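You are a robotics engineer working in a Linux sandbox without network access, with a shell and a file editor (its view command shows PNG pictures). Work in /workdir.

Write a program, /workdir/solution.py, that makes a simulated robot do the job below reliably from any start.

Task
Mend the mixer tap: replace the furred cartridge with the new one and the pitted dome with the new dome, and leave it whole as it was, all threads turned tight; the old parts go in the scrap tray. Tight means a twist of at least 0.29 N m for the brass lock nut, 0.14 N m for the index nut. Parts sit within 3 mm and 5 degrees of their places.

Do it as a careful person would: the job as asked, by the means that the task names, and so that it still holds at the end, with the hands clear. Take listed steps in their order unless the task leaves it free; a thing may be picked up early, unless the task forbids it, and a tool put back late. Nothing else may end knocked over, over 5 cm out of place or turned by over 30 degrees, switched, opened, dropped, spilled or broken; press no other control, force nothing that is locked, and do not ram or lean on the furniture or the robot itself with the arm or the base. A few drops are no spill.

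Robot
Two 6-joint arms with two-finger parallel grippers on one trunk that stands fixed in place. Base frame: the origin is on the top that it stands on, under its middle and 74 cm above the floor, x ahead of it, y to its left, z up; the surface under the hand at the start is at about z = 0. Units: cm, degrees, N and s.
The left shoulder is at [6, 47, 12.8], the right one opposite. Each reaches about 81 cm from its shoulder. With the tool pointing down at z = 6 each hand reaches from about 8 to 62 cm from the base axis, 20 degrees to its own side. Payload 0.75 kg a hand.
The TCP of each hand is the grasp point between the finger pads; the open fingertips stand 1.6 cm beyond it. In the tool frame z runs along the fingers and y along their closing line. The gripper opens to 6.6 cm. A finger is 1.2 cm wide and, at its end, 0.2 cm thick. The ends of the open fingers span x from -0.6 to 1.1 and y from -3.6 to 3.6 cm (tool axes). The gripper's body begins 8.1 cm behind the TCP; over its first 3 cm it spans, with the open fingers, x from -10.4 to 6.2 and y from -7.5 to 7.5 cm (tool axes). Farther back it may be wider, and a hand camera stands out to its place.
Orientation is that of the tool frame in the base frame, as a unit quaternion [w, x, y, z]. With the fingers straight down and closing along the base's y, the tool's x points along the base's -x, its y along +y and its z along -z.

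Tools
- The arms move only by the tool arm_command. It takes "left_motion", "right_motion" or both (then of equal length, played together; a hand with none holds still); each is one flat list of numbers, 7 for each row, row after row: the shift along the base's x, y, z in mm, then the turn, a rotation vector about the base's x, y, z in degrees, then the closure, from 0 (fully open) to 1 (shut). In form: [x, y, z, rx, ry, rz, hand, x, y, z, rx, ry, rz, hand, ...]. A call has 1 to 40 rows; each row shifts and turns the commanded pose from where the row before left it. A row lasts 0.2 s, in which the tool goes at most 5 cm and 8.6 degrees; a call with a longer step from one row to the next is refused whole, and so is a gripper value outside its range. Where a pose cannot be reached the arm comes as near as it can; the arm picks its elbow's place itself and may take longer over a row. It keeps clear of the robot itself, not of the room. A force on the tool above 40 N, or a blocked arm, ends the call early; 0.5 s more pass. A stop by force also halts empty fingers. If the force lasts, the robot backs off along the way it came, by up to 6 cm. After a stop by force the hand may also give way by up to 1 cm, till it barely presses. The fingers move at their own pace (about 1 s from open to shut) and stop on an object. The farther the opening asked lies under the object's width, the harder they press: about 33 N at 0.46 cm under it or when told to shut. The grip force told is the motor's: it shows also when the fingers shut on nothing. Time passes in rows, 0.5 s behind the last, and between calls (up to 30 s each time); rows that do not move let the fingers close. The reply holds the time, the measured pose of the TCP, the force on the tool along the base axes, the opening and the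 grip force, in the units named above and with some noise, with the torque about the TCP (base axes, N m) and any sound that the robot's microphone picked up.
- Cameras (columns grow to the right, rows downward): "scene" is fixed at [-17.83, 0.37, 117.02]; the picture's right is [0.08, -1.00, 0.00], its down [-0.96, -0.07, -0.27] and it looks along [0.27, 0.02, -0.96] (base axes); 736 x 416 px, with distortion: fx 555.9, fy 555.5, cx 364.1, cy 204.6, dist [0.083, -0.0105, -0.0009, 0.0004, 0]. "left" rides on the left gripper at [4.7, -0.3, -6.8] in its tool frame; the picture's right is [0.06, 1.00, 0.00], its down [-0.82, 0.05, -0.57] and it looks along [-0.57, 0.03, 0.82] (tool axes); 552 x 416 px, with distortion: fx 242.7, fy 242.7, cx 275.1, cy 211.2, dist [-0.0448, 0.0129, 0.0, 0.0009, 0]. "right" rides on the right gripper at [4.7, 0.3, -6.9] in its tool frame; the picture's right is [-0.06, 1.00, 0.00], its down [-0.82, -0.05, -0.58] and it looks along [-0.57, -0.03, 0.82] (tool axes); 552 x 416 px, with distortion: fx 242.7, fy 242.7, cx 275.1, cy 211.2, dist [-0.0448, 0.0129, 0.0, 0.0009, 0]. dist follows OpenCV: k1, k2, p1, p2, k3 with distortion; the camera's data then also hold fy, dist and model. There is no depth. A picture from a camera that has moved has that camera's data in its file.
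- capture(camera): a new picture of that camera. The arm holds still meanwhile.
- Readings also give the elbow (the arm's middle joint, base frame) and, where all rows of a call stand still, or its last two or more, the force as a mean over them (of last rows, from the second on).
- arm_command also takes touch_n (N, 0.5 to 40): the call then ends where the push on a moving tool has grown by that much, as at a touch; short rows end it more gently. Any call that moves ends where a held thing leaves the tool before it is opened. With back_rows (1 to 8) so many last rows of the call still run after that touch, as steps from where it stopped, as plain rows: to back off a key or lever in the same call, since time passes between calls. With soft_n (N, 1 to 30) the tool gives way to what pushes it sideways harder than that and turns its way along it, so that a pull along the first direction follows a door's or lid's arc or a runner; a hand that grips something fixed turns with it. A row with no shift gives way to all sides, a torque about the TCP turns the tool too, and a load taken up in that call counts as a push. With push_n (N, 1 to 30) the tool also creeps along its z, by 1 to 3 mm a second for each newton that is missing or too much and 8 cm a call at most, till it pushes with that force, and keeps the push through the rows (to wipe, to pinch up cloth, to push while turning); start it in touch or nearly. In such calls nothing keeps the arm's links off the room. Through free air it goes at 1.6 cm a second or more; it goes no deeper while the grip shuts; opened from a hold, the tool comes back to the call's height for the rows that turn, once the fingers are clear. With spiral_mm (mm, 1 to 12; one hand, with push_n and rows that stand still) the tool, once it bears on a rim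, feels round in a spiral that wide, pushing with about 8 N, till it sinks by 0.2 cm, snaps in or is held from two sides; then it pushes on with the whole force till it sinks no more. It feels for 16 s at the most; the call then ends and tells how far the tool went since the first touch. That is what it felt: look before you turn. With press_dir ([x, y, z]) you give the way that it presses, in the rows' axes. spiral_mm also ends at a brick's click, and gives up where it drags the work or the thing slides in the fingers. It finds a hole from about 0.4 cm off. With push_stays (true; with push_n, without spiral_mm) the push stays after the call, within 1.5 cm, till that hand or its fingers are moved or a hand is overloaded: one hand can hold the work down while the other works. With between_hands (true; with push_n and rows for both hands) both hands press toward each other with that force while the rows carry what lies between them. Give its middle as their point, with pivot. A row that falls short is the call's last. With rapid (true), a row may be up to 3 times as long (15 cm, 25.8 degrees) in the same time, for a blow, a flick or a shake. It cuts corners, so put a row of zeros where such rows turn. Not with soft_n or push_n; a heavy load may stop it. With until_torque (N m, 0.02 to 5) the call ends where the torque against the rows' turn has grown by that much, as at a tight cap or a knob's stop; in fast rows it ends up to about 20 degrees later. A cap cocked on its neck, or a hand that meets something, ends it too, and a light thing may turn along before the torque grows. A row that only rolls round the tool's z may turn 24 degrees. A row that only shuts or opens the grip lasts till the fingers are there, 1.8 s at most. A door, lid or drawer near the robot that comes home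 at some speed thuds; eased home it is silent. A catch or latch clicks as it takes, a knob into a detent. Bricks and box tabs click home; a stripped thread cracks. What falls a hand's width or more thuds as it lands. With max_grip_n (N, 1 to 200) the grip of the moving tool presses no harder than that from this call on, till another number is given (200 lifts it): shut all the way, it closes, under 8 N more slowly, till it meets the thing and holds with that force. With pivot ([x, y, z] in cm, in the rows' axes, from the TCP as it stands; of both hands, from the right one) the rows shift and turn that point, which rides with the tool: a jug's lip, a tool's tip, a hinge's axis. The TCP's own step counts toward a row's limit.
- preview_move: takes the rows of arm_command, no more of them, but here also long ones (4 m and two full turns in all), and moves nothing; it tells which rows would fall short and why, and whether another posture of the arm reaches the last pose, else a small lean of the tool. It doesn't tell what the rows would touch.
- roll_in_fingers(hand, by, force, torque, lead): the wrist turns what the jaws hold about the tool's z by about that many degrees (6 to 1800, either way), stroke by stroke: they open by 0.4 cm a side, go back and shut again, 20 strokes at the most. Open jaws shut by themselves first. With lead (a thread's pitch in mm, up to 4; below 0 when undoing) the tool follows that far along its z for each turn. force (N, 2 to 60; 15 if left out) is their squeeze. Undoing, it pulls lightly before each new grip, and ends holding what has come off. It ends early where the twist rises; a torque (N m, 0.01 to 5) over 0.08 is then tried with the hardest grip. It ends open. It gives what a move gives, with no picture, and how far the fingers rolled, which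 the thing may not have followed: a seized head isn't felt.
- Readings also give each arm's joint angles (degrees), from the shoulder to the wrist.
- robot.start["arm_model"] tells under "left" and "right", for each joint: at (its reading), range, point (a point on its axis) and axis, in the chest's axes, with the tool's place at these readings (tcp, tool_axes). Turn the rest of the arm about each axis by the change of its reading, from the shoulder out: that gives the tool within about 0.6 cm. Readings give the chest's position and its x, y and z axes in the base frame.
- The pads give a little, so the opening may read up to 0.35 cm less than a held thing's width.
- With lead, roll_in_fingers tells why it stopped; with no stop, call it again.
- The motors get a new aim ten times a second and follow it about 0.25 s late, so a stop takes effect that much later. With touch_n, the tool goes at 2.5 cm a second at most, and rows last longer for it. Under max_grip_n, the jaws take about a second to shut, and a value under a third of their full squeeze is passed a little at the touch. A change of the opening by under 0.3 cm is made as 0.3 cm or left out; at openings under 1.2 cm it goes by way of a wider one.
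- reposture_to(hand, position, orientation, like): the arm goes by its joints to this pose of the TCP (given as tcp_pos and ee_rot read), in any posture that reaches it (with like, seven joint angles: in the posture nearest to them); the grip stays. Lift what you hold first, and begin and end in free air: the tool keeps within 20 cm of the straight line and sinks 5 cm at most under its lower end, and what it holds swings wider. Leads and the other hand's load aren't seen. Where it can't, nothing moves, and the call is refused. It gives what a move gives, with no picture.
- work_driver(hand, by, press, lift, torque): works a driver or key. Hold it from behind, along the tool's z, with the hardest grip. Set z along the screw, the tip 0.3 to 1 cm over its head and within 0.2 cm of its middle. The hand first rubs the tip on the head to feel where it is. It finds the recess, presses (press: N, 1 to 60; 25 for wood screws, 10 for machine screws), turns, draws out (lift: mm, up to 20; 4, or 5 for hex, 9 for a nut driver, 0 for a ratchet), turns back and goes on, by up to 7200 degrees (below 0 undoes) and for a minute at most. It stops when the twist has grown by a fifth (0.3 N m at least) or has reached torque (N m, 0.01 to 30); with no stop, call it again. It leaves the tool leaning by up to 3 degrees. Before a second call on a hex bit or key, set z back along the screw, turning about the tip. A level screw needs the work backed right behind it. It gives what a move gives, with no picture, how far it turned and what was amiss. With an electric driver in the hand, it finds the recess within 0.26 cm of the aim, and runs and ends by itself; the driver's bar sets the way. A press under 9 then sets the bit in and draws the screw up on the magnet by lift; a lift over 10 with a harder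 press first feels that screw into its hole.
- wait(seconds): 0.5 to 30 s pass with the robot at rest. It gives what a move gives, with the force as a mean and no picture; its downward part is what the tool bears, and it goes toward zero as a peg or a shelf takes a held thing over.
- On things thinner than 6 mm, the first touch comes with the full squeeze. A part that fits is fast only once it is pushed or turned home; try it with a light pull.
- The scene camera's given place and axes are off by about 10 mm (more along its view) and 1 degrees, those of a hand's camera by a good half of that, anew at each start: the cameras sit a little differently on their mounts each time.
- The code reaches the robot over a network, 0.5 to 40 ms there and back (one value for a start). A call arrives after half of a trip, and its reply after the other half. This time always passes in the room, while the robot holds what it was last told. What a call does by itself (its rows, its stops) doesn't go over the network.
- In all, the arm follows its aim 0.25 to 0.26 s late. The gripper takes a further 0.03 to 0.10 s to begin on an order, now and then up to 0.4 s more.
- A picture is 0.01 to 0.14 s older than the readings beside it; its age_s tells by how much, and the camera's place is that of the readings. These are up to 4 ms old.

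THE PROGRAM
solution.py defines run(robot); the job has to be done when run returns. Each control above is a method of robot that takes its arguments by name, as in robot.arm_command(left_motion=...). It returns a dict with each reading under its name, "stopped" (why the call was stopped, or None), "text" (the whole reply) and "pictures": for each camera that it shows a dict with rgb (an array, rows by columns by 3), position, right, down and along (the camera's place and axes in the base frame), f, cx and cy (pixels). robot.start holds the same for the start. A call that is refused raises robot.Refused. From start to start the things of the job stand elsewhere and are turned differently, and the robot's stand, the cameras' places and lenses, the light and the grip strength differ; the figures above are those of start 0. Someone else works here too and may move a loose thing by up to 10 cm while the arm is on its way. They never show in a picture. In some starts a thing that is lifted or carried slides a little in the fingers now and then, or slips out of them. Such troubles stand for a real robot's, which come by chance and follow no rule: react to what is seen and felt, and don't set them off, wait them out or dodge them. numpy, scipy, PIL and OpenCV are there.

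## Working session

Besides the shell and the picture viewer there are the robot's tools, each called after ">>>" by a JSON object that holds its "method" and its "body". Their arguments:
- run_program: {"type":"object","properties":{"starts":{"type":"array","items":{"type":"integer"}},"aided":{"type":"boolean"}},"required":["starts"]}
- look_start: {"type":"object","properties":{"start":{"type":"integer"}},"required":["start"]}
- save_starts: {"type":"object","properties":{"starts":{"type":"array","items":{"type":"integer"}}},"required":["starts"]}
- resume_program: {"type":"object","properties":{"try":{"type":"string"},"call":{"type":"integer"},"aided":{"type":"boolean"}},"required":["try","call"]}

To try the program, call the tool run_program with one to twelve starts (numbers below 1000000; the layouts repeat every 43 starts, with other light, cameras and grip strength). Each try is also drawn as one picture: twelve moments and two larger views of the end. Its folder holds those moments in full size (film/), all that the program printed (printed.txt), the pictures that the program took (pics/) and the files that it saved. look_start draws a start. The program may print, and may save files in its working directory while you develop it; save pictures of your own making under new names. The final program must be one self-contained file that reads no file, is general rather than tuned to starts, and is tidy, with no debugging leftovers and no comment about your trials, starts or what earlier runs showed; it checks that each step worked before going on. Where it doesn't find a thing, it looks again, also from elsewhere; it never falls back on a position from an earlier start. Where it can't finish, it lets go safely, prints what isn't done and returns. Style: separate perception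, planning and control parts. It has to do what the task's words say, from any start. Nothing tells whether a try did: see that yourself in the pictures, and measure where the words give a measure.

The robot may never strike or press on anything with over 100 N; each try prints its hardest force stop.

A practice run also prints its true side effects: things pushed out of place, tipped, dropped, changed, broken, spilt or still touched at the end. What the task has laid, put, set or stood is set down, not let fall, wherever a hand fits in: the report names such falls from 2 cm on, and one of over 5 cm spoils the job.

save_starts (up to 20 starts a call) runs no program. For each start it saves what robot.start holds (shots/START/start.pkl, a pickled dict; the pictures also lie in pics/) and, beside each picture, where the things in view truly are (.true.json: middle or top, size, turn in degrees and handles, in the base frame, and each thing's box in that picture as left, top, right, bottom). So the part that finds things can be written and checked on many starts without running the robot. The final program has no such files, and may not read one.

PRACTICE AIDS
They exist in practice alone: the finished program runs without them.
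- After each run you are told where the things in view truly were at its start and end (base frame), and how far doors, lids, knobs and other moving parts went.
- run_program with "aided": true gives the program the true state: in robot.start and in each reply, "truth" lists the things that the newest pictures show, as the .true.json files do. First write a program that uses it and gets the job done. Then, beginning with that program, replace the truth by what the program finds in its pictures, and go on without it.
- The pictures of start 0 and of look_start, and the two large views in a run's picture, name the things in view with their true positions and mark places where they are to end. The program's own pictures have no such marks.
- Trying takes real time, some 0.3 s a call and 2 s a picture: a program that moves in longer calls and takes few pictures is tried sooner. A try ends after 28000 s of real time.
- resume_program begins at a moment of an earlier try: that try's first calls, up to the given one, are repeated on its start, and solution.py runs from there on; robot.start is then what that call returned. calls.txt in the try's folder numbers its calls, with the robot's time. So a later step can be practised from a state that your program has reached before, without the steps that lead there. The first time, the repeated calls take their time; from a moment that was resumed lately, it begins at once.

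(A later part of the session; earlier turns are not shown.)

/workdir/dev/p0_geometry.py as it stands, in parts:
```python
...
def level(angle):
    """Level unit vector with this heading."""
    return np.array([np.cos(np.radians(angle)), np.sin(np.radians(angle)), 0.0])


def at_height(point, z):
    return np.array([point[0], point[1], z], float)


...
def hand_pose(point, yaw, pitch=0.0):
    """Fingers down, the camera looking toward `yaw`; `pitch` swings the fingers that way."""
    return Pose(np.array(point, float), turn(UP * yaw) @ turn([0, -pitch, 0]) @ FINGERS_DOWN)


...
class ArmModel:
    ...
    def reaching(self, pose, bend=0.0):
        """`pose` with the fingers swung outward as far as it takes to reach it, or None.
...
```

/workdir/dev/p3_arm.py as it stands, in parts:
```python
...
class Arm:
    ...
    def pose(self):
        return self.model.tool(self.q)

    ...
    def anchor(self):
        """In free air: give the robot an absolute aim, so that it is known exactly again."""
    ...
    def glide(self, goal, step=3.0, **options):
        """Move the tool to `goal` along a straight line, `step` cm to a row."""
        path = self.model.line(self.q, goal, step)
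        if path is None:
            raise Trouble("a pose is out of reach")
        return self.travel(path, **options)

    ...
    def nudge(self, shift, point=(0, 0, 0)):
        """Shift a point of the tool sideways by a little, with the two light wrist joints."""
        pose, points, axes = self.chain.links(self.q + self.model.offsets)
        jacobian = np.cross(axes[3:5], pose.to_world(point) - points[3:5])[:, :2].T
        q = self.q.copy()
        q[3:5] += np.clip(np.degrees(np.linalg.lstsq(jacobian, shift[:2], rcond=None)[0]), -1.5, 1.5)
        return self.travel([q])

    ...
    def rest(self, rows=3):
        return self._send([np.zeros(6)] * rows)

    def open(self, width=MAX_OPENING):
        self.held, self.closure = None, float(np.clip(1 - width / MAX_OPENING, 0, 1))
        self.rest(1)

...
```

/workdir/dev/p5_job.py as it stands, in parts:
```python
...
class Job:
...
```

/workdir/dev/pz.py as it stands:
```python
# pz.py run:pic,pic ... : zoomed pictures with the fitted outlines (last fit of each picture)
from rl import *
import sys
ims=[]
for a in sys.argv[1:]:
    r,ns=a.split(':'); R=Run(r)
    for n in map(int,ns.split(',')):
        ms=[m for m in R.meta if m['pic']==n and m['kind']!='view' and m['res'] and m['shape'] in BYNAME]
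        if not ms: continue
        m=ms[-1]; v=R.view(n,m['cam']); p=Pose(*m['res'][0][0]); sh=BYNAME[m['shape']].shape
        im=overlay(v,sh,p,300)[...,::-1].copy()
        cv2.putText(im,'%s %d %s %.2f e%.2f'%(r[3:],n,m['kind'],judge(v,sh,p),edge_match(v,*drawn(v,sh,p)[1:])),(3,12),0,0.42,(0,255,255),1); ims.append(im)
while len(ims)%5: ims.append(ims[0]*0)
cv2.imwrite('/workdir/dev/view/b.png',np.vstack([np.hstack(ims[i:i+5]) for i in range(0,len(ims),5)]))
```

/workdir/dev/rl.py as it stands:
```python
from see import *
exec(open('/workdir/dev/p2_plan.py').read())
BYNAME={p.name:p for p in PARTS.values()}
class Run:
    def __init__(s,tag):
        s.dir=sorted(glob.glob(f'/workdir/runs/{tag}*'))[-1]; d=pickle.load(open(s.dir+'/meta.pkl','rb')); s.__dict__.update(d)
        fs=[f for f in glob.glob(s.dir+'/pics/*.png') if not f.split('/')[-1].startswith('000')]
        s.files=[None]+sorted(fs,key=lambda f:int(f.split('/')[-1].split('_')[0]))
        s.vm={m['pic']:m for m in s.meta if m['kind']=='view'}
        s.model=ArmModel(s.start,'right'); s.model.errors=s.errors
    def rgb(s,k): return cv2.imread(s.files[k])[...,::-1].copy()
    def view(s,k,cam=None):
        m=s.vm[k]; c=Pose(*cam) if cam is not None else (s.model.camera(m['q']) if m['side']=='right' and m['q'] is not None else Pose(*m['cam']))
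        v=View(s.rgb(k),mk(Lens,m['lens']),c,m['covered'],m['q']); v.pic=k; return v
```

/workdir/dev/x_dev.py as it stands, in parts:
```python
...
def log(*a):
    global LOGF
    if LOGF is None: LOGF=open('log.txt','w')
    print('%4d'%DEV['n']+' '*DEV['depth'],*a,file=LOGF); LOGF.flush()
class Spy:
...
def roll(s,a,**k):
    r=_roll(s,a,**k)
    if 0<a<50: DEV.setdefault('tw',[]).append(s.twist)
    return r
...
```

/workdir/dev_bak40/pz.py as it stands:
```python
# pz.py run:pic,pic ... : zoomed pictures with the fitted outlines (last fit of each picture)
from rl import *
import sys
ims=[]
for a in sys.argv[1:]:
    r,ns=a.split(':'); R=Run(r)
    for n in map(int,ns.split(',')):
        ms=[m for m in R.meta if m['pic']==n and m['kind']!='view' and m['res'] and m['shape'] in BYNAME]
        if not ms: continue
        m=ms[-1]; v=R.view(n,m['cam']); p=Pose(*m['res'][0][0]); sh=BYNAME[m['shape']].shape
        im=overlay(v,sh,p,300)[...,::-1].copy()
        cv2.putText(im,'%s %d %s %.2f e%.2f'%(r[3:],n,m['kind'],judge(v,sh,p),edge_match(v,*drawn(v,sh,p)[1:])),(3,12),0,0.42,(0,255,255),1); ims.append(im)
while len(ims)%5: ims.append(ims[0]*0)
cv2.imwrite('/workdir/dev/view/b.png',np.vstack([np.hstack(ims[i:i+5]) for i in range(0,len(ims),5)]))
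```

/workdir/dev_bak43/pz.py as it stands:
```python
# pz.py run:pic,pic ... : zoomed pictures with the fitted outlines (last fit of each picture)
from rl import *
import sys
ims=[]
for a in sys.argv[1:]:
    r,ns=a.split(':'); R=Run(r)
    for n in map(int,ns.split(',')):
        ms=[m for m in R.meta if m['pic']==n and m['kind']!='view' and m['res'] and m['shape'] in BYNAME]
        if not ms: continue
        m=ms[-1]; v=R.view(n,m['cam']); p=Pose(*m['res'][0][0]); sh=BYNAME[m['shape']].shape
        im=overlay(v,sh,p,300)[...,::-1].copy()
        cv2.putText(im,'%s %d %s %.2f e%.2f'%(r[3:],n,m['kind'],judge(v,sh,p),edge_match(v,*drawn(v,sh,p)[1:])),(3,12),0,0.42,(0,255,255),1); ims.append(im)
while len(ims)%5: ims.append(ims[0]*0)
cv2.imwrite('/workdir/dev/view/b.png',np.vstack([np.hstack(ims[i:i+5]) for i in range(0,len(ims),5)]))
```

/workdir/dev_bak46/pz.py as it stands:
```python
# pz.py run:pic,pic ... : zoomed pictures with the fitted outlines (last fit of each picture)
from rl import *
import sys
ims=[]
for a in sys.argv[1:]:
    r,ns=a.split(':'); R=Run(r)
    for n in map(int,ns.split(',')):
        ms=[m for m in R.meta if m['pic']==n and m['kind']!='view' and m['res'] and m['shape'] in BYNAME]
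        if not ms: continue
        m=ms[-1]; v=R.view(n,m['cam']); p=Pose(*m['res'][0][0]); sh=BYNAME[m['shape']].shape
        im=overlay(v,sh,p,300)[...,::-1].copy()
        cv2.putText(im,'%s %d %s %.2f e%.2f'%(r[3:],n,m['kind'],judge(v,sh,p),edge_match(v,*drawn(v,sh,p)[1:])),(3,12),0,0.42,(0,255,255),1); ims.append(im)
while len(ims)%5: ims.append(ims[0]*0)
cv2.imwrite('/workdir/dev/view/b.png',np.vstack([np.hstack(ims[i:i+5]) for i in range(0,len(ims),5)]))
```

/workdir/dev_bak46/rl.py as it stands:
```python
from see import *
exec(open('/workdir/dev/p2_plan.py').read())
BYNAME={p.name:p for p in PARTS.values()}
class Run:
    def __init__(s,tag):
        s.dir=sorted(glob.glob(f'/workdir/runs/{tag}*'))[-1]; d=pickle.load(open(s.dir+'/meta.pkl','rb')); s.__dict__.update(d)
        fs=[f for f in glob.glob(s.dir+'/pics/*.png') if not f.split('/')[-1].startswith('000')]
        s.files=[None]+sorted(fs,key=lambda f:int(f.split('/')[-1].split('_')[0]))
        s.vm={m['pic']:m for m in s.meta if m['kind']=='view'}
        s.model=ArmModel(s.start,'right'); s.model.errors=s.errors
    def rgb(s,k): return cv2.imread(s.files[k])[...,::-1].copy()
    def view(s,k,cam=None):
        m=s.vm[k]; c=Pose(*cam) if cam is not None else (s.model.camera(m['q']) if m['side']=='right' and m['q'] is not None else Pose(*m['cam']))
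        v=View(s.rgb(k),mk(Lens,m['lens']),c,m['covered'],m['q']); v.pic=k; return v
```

```bash
cd /workdir/dev; python3 pz.py 046_start108:74,75,76,77,84,85,86,87; awk '$1>=940 && $1<=1026' ../runs/046_start108/steps.txt | cut -c1-220
```

```text
940 r mount/release/open/rest [24.13  0.02 21.99] j6 -8 F [0.9 2.4 1.6] tw 0.02 w 3.95 lag [-0.02 -1.15 -0.78  0.17  0.    0.07]
941 r tighten/rise_from/open/rest [24.13  0.02 21.99] j6 -8 F [1.3 2.8 1.3] tw 0.01 w 3.95 lag [-0.02 -1.15 -0.78  0.17  0.    0.07]
942 r tighten/rise_from/glide/travel [24.14 -0.03 25.16] j6 -8 F [ -4.3 -11.7  -6.9] tw -0.00 w 3.95 lag [ 0.   -0.37 -1.16  0.18 -0.16  0.07]
943 r tighten/grip_on_tap/open/rest [24.14 -0.03 25.18] j6 -8 F [ -5.2 -12.4  -6.8] tw 0.04 w 3.95 lag [ 0.   -0.38 -1.09  0.18 -0.19  0.07]
944 r tighten/grip_on_tap/go/anchor [24.15  0.01 25.36] j6 -8 F [1.9 7.  3.7] tw 0.02 w 3.95 lag [-0.03 -1.3  -0.06 -0.   -0.16 -0.03]
945 r grip_on_tap/go/glide/travel [24.11  0.08 25.4 ] j6 -119 F [ -3.8 -11.1  -6.6] tw -0.05 w 3.95 lag [-0.03 -1.63  1.15 -0.04 -1.1  -0.45]
946 r grip_on_tap/go/glide/travel [24.22  0.16 24.63] j6 -119 F [ 4.9 14.1  6.4] tw -0.03 w 3.95 lag [-0.05 -2.4   0.93  0.02 -0.36 -0.05]
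947 r see_on_tap/look/picture/rest [24.22  0.16 24.6 ] j6 -119 F [ 6.8 14.8  5.9] tw -0.03 w 3.95 lag [-0.05 -2.36  0.79  0.02 -0.27 -0.05]
949 r settle/settle/glide/travel [24.07 -0.11 25.87] j6 -119 F [ -6.1 -12.8  -6. ] tw 0.04 w 3.95 lag [-0.03 -0.38 -1.16 -0.04  0.15  0.4 ]
950 r settle/settle/glide/travel [24.18 -0.03 25.65] j6 -119 F [ -4.1 -11.9  -6.4] tw 0.09 w 3.95 lag [-0.05 -0.72 -0.51  0.25 -0.11  0.3 ]
951 r settle/settle/nudge/travel [24.2   0.01 25.67] j6 -119 F [ -5.  -11.6  -5.8] tw 0.08 w 3.95 lag [-0.04 -1.12  0.29  0.25 -0.51  0.3 ]
952 r settle/settle/nudge/travel [24.17  0.   25.46] j6 -119 F [3.5 7.  4.7] tw 0.03 w 3.95 lag [-0.04 -1.24  0.05  0.36  0.03  0.3 ]
953 r grip_on_tap/_come_down/slide/lean [24.11  0.09 24.92] j6 -119 F [ 6.1 14.3  6.8] tw -0.05 w 3.95 lag [ 0.07 -2.48  1.02  0.15 -0.52 -0.26]
954 r grip_on_tap/_come_down/slide/lean [24.11  0.12 24.26] j6 -119 F [ 5.  14.6  6.4] tw -0.09 w 3.95 lag [ 0.07 -2.34  0.65 -0.18 -0.22 -0.06]
955 r grip_on_tap/_come_down/slide/lean [24.1   0.09 23.62] j6 -119 F [ 5.7 13.7  6.6] tw 0.08 w 3.95 lag [ 0.03 -2.24  0.56 -0.18 -0.23  0.44]
956 r grip_on_tap/_come_down/slide/lean [24.11  0.12 22.86] j6 -119 F [ 6.9 15.   6.2] tw 0.05 w 3.95 lag [ 0.04 -2.21  0.33 -0.18 -0.01  0.25]
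957 r grip_on_tap/_come_down/slide/lean [24.1   0.04 22.18] j6 -119 F [ 5.7 14.2  4.9] tw 0.07 w 3.95 lag [ 0.08 -2.08  0.21 -0.17 -0.09  0.25]
958 r grip_on_tap/_come_down/slide/lean [24.15 -0.21 22.02] j6 -119 F [ -3.5 -10.1  -4. ] tw 0.06 w 3.95 lag [ 0.13 -0.89 -0.02  0.23 -0.27  0.25]
959 r settle/settle/nudge/travel [24.08 -0.04 21.94] j6 -119 F [-2.1 -6.1 -3. ] tw 0.07 w 3.95 lag [ 0.14 -0.99 -0.    0.27 -0.48  0.15]
960 r mount/tighten/grip_on_tap/close [24.03 -0.03 21.96] j6 -119 F [ -3.5 -13.3  -0.2] tw 0.08 w 2.28 lag [ 0.12 -0.97 -0.    0.16 -0.5   0.15]
961 r mount/tighten/screw_on/lean [24.04 -0.03 21.96] j6 -119 F [3.7 7.8 8.9] tw 0.01 w 2.28 lag [-0.02 -1.05  0.01  0.13 -0.22 -0.02]
962 r screw_on/_tighten/roll/roll [24.05  0.01 21.95] j6 -80 F [-1.8 -5.7 -0.6] tw 0.07 w 2.28 lag [-0.02 -1.09  0.07  0.13 -0.15  0.68]
963 r screw_on/_tighten/roll/roll [24.08  0.05 21.95] j6 -40 F [-0.2 -2.6  0.5] tw 0.09 w 2.28 lag [-0.01 -1.12  0.12  0.13 -0.07  0.78]
964 r screw_on/_tighten/roll/roll [24.13  0.04 21.94] j6 0 F [-1.2 -4.3 -0.8] tw 0.07 w 2.28 lag [ 0.06 -1.11  0.08  0.12 -0.01  0.68]
965 r screw_on/_tighten/roll/roll [24.14  0.   21.93] j6 40 F [ 0.3 -3.2  0.2] tw 0.06 w 2.28 lag [ 0.11 -1.12  0.08  0.04 -0.11  0.78]
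966 r screw_on/_tighten/roll/roll [24.15 -0.03 21.92] j6 80 F [-1.7 -7.6  0.2] tw 0.05 w 2.28 lag [ 0.15 -1.15  0.11  0.01 -0.21  0.78]
967 r screw_on/_tighten/roll/roll [24.17 -0.06 21.91] j6 115 F [4.1 6.8 9.6] tw 0.10 w 2.28 lag [ 0.16 -1.1   0.01  0.06 -0.19  0.68]
968 r screw_on/_grip_again/release/relax [24.17 -0.06 21.92] j6 115 F [0.4 2.3 0.2] tw -0.00 w 2.28 lag [ 0.02 -1.58  0.05  0.01 -0.4  -0.12]
969 r _grip_again/release/open/rest [24.19  0.02 21.93] j6 115 F [1.8 5.3 2.5] tw 0.03 w 3.38 lag [ 0.01 -1.56  0.03  0.   -0.14 -0.12]
970 r screw_on/_grip_again/roll/roll [24.23  0.02 21.69] j6 -118 F [2.4 8.7 3.4] tw -0.06 w 3.38 lag [-0.02 -1.54 -0.47  0.19  0.24 -0.77]
971 r settle/settle/nudge/travel [24.15  0.09 21.59] j6 -119 F [ 4.8 13.2  4.7] tw -0.06 w 3.38 lag [-0.02 -1.59 -0.57  0.32  0.36 -0.27]
972 r settle/settle/glide/travel [24.07 -0.18 21.82] j6 -119 F [ 4.1 10.6  4.3] tw -0.05 w 3.38 lag [ 0.31 -1.95 -0.3  -0.07  0.37 -0.18]
973 r settle/settle/nudge/travel [23.9   0.23 21.84] j6 -119 F [3.8 5.9 0.9] tw -0.06 w 3.38 lag [ 0.11 -1.91 -0.32  0.01  0.03 -0.18]
974 r settle/settle/glide/travel [23.93 -0.16 21.8 ] j6 -119 F [ -4.4 -10.6  -4.2] tw 0.06 w 3.38 lag [-0.44 -0.38 -1.23  0.    0.25  0.14]
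975 r settle/settle/nudge/travel [24.21  0.08 21.76] j6 -119 F [-1.7 -3.9 -1.1] tw 0.02 w 3.38 lag [-0.27 -0.51 -1.07 -0.23  0.08  0.14]
976 r settle/settle/nudge/travel [24.15  0.   21.7 ] j6 -119 F [ -4.8 -12.4  -4.2] tw -0.00 w 3.38 lag [-0.27 -0.58 -1.06  0.22  0.29  0.04]
977 r screw_on/_grip_again/shut_on/close [24.1  -0.01 21.7 ] j6 -119 F [-4.  -9.5 -0.1] tw -0.06 w 2.28 lag [-0.27 -0.59 -1.06  0.12  0.21  0.04]
978 r mount/tighten/screw_on/lean [24.1  -0.01 21.7 ] j6 -119 F [-3.9 -8.7  0.4] tw -0.00 w 2.28 lag [-0.05 -0.89 -0.29  0.01  0.05 -0.02]
979 r screw_on/_tighten/roll/roll [24.1  -0.02 21.69] j6 -80 F [2.7 7.5 8.8] tw 0.11 w 2.28 lag [-0.05 -0.92 -0.27  0.01 -0.01  0.88]
980 r screw_on/_tighten/roll/roll [24.09 -0.03 21.67] j6 -39 F [2.1 7.8 9.2] tw 0.09 w 2.28 lag [-0.09 -0.93 -0.3   0.09 -0.03  0.68]
981 r screw_on/_tighten/roll/roll [24.07 -0.02 21.66] j6 1 F [ -2.9 -11.   -0.3] tw 0.06 w 2.28 lag [-0.08 -1.12  0.02 -0.   -0.32  0.38]
982 r screw_on/_tighten/roll/roll [24.06 -0.01 21.66] j6 41 F [-0.2 -1.4  0.3] tw 0.09 w 2.28 lag [-0.06 -1.24  0.23 -0.09 -0.5   0.58]
983 r screw_on/_tighten/roll/roll [24.06  0.01 21.65] j6 81 F [ 0.1 -1.2 -0.1] tw 0.05 w 2.28 lag [-0.06 -1.24  0.21 -0.1  -0.42  0.68]
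984 r screw_on/_tighten/roll/roll [24.07  0.02 21.64] j6 116 F [-1.5 -5.6  0.4] tw 0.10 w 2.28 lag [-0.06 -1.25  0.21 -0.09 -0.4   0.38]
985 r screw_on/_grip_again/release/relax [24.07  0.02 21.64] j6 116 F [ -4.8 -12.9  -6.7] tw 0.06 w 2.28 lag [-0.09 -1.42 -0.3   0.1  -0.09 -0.22]
986 r _grip_again/release/open/rest [24.15  0.04 21.66] j6 116 F [1.  2.5 1.3] tw 0.05 w 3.38 lag [-0.05 -1.41 -0.28  0.21  0.03 -0.22]
987 r screw_on/_grip_again/roll/roll [24.11  0.11 21.76] j6 -119 F [ 2.6 10.1  4.2] tw -0.07 w 3.38 lag [-0.08 -1.41 -0.07  0.1   0.04 -0.47]
988 r settle/settle/nudge/travel [24.17 -0.07 21.55] j6 -119 F [2.  6.6 1.7] tw -0.02 w 3.38 lag [-0.06 -1.43 -0.46  0.06  0.43  0.03]
989 r settle/settle/glide/travel [24.16  0.06 21.87] j6 -119 F [ 4.3 12.   3.5] tw 0.02 w 3.38 lag [-0.05 -2.02 -0.13  0.23  0.28  0.17]
990 r settle/settle/nudge/travel [24.02 -0.15 21.93] j6 -119 F [ 5.1 12.9  5.5] tw -0.00 w 3.38 lag [-0.04 -1.43 -1.01  0.12  0.77  0.17]
991 r settle/settle/nudge/travel [24.02 -0.1  22.06] j6 -119 F [-1.6 -3.3 -3.4] tw -0.01 w 3.38 lag [-0.06 -1.46 -0.71  0.11 -0.34  0.17]
992 r settle/settle/nudge/travel [24.06  0.02 22.07] j6 -119 F [ 0.2  1.1 -0.6] tw -0.01 w 3.38 lag [-0.06 -1.44 -0.72 -0.13 -0.12  0.17]
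993 r screw_on/_grip_again/shut_on/close [24.16 -0.02 22.06] j6 -119 F [3.3 9.3 5.3] tw -0.02 w 2.32 lag [ 0.01 -1.4  -0.81 -0.   -0.04  0.17]
994 r mount/tighten/screw_on/lean [24.17 -0.02 22.06] j6 -119 F [ 0.1 -1.2  0.9] tw -0.07 w 2.32 lag [-0.04 -0.82 -0.4   0.03  0.27 -0.04]
995 r screw_on/_tighten/roll/roll [24.15 -0.06 22.06] j6 -80 F [-3.1 -8.1  0.8] tw 0.12 w 2.32 lag [-0.03 -0.84 -0.37 -0.    0.11  0.76]
996 r screw_on/_tighten/roll/roll [24.11 -0.1  22.04] j6 -40 F [1.2 3.5 6.2] tw 0.04 w 2.32 lag [-0.1  -0.91 -0.29  0.11 -0.12  0.96]
997 r screw_on/_tighten/roll/roll [24.06 -0.1  22.03] j6 0 F [1.9 4.2 3.8] tw 0.07 w 2.32 lag [-0.12 -0.91 -0.31  0.   -0.15  0.96]
998 r screw_on/_tighten/roll/roll [24.04 -0.03 22.01] j6 40 F [-0.5 -0.2  0.1] tw 0.10 w 2.32 lag [-0.17 -0.96 -0.26  0.02 -0.06  0.46]
999 r screw_on/_tighten/roll/roll [24.04  0.01 22.  ] j6 80 F [-4.2 -9.1  0.3] tw 0.08 w 2.32 lag [-0.15 -1.09 -0.06 -0.07 -0.14  0.76]
1000 r screw_on/_tighten/roll/roll [24.05  0.04 22.  ] j6 115 F [2.6 8.  6.8] tw 0.09 w 2.32 lag [-0.16 -1.25  0.22 -0.07 -0.29  0.86]
1001 r screw_on/_grip_again/release/relax [24.05  0.04 22.  ] j6 116 F [-2.5 -6.3 -0.6] tw -0.04 w 2.32 lag [-0.05 -1.25 -0.58  0.03  0.26 -0.44]
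1002 r _grip_again/release/open/rest [24.09  0.05 22.  ] j6 116 F [0.8 2.  1. ] tw 0.00 w 3.38 lag [-0.05 -1.24 -0.59  0.13  0.34 -0.44]
1003 r screw_on/_grip_again/roll/roll [24.07  0.08 22.29] j6 -119 F [3.1 8.5 4. ] tw -0.05 w 3.38 lag [-0.08 -1.22 -0.06  0.12  0.06 -0.58]
1004 r settle/settle/glide/travel [24.03  0.07 21.46] j6 -119 F [ -5.2 -11.2  -4.2] tw 0.01 w 3.38 lag [-0.08 -1.18  0.32  0.02 -0.42 -0.  ]
1005 r settle/settle/glide/travel [24.17  0.01 21.65] j6 -119 F [3.1 8.9 1.6] tw 0.08 w 3.38 lag [-0.07 -2.58  0.75  0.17 -0.63  0.34]
1006 r settle/settle/nudge/travel [23.92 -0.39 21.78] j6 -119 F [ 3.3 11.   2.7] tw -0.02 w 3.38 lag [-0.05 -2.02  0.02  0.03  0.17  0.04]
1007 r settle/settle/glide/travel [24.12  0.1  21.93] j6 -119 F [-0.2  0.7 -2.2] tw 0.00 w 3.38 lag [-0.04 -1.83 -1.2   0.04  0.02 -0.22]
1008 r settle/settle/nudge/travel [24.1   0.08 22.18] j6 -119 F [3.2 9.4 1.3] tw 0.01 w 3.38 lag [-0.06 -1.55 -1.19  0.03  0.68 -0.22]
1009 r settle/settle/glide/travel [24.   -0.17 22.23] j6 -119 F [ -4.6 -11.1  -6.2] tw -0.08 w 3.38 lag [-0.06 -0.52 -1.19  0.03  0.27  0.07]
1010 r settle/settle/glide/travel [24.12  0.11 22.11] j6 -119 F [-4.2 -9.6 -5. ] tw 0.05 w 3.38 lag [-0.05 -0.57 -0.78  0.03  0.02  0.54]
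1011 r settle/settle/glide/travel [24.04 -0.19 21.39] j6 -119 F [2.9 6.2 7.3] tw 0.09 w 3.38 lag [-0.05 -0.6  -0.32  0.13  0.42  0.42]
1012 r screw_on/_grip_again/shut_on/close [23.78 -0.04 21.35] j6 -119 F [-2.7 -6.9  0.7] tw 0.10 w 2.24 lag [-0.3  -0.77 -0.1  -0.09  0.33  0.22]
1013 r mount/tighten/screw_on/lean [23.78 -0.04 21.35] j6 -119 F [0.5 1.2 4.3] tw 0.02 w 2.24 lag [-0.05 -1.02 -0.37  0.08  0.18  0.12]
1014 r screw_on/_tighten/roll/roll [23.81  0.19 21.36] j6 -80 F [-0.5 -1.9 -0.5] tw 0.16 w 2.24 lag [-0.07 -0.96 -0.46 -0.03  0.91  0.92]
1015 r screw_on/_tighten/roll/roll [24.01  0.3  21.37] j6 -40 F [ 0.6  0.1 -0.8] tw 0.11 w 2.24 lag [ 0.01 -1.25  0.06  0.2   0.93  0.92]
1016 r screw_on/_tighten/roll/roll [24.23  0.29 21.34] j6 1 F [-0.8 -3.6 -3.4] tw 0.09 w 2.24 lag [ 0.2  -1.46  0.37  0.3   0.84  0.72]
1017 r screw_on/_tighten/roll/roll [24.39  0.14 21.34] j6 40 F [7.2 9.1 4.7] tw 0.29 w 2.24 lag [ 0.4  -1.33  0.15  0.4   0.81  1.12]
1018 r screw_on/_tighten/steady_twist/rest [24.39  0.14 21.34] j6 40 F [4.9 9.6 3.8] tw 0.26 w 2.24 lag [ 0.4  -1.35  0.19  0.4   0.76  0.92]
1019 r screw_on/_tighten/steady_twist/rest [24.39  0.14 21.34] j6 41 F [5.6 8.7 4.1] tw 0.27 w 2.24 lag [ 0.4  -1.35  0.19  0.4   0.76  0.82]
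1020 r screw_on/_tighten/roll/roll [24.39  0.12 21.34] j6 44 F [4.7 4.4 3.5] tw 0.35 w 2.24 lag [ 0.4  -1.34  0.17  0.4   0.73  0.82]
1021 r screw_on/_tighten/steady_twist/rest [24.39  0.12 21.35] j6 44 F [3.5 5.2 2.7] tw 0.32 w 2.24 lag [ 0.4  -1.33  0.17  0.4   0.73  0.72]
1022 r screw_on/_tighten/steady_twist/rest [24.39  0.12 21.35] j6 44 F [3.9 5.2 2.9] tw 0.29 w 2.24 lag [ 0.4  -1.33  0.17  0.4   0.73  0.72]
1023 r tighten/screw_on/roll/roll [24.4   0.12 21.35] j6 44 F [1.4 1.4 0.5] tw -0.18 w 2.24 lag [ 0.46 -1.34  0.18  0.28  0.74 -0.18]
1024 r tighten/screw_on/release/relax [24.39  0.12 21.35] j6 44 F [-0.1  4.1  0.6] tw -0.01 w 2.24 lag [-0.06 -1.55 -0.49  0.07  0.1   0.22]
1025 r screw_on/release/open/rest [24.44  0.04 21.36] j6 44 F [ 0.  -0.6 -0.3] tw 0.00 w 4.03 lag [-0.06 -1.53 -0.51  0.28 -0.03  0.22]
1026 r free_hand/let_go/release/relax [24.4  -0.06 21.5 ] j6 44 F [-0.6 -2.5 -2.6] tw -0.02 w 4.03 lag [-0.05 -1.53 -0.25  0.08 -0.36  0.22]
```

View /workdir/dev/view/b.png

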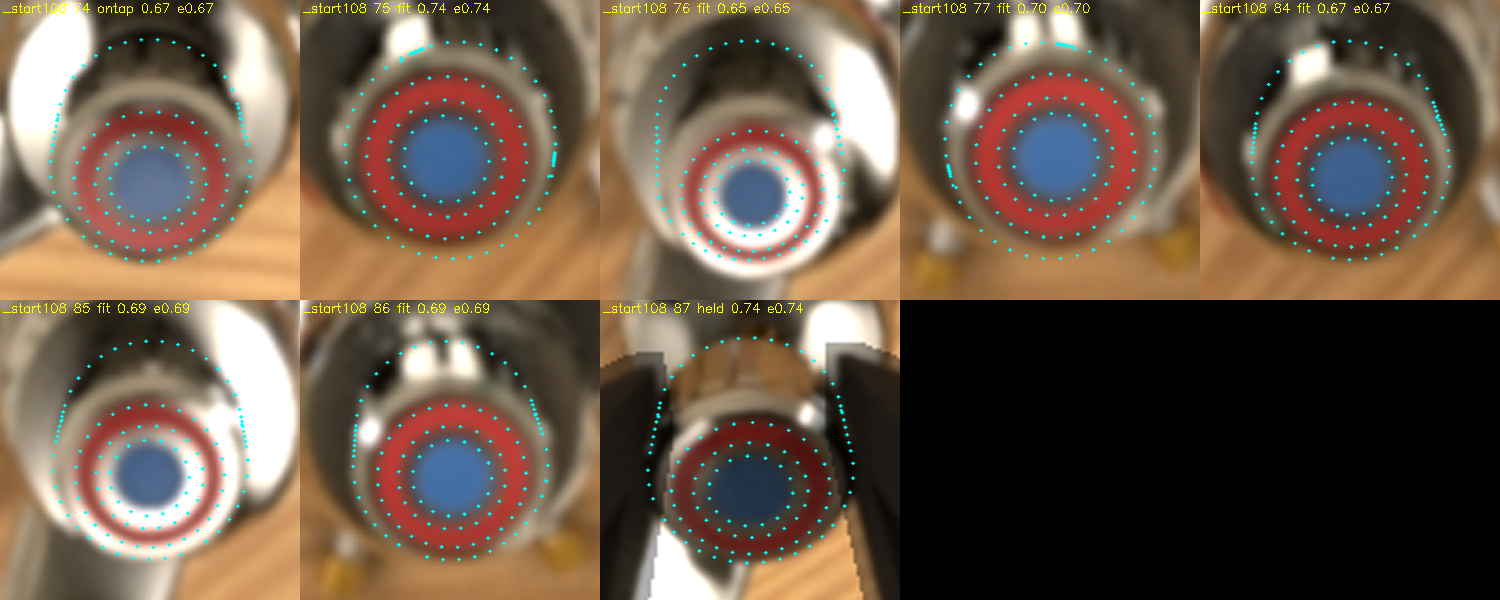

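```bash
cd /workdir/dev; cat > x_exp.py <<'EOF'

def run(robot):
    job=Job(Spy(robot)); h=job.right; h.anchor(); h.open(3.4)
    def say(t): log('%-10s'%t,h.pose.p,'q',h.q,'lag',h.aim-h.q,'F',h.force)
    for R,z in((50.4,21.85),(48,21.85)):
        log('==== R',R)
        P=lambda z,yaw=-10+117: hand_pose(at_height(h.chain.shoulder+level(-10)*R,z),yaw)
        h.glide(h.model.reaching(P(25.5),26)); h.anchor(); say('anchor')
        for zz in(z+3,z,z+0.6,z,z-0.5,z):
            g=h.model.reaching(P(zz)); h.glide(g,1.0); say('glide %.2f'%zz)
            for k in range(4): h.rest(1); say('  rest')
        for a in(235,-235,235,-235):
            h.roll(a); say('roll %d'%a)
            for k in range(2): h.rest(1); say('  rest')
        for d in(0.2,-0.2,0.2,-0.2):
            h.nudge(level(-10)*d); say('nudge %.1f'%d)
            for k in range(2): h.rest(1); say('  rest')
EOF
cat p0_geometry.py p1_see.py p2_plan.py p3_arm.py p4_hand.py p5_job.py x_dev.py x_exp.py > ../solution.py
```

```text
(no output)
```

>>> {"method": "run_program", "body": {"starts": [108], "aided": true}}

```text
start 108: the program ran to its end; ended at 109 s after 114 calls; force stops 0; side effects: none; picture: runs/047_start108/film.png
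truly, at the start (base frame, cm): new cartridge middle [32.4, -8.4, 5.0], turned -62.0 degrees; new dome middle [13.4, -5.6, 2.2], turned -158.0 degrees; tap lever middle [22.3, 3.0, 19.0], turned -150.0 degrees; index nut middle [24.0, 0.0, 20.5], turned -150.0 degrees; pitted dome middle [24.0, 0.0, 15.1], turned -150.0 degrees; mixer scrap top [18.9, -21.9, 0.4], turned -103.0 degrees; scrap tray middle [18.9, -21.9, 1.3], turned -103.0 degrees; tap leaflet middle [46.0, 27.5, 13.3], turned -83.0 degrees; large float middle [5.0, -24.0, 1.3], turned -79.0 degrees
truly, at the end (base frame, cm): new cartridge middle [32.4, -8.4, 5.0], turned -62.0 degrees; new dome middle [13.4, -5.6, 2.2], turned -158.0 degrees; tap lever middle [22.3, 3.0, 19.0], turned -150.0 degrees; index nut middle [24.0, 0.0, 20.5], turned -150.0 degrees; pitted dome middle [24.0, 0.0, 15.1], turned -150.0 degrees; mixer scrap top [18.9, -21.9, 0.4], turned -103.0 degrees; easing oil cap middle [66.0, -58.0, 15.2], turned -103.0 degrees; easing oil can middle [66.0, -58.0, 8.0], turned -103.0 degrees; tap grease lid middle [64.0, -45.0, 4.2], turned -86.0 degrees; tap grease tub middle [64.0, -45.0, 2.4], turned -86.0 degrees; tap leaflet middle [46.0, 27.5, 13.3], turned -83.0 degrees
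```

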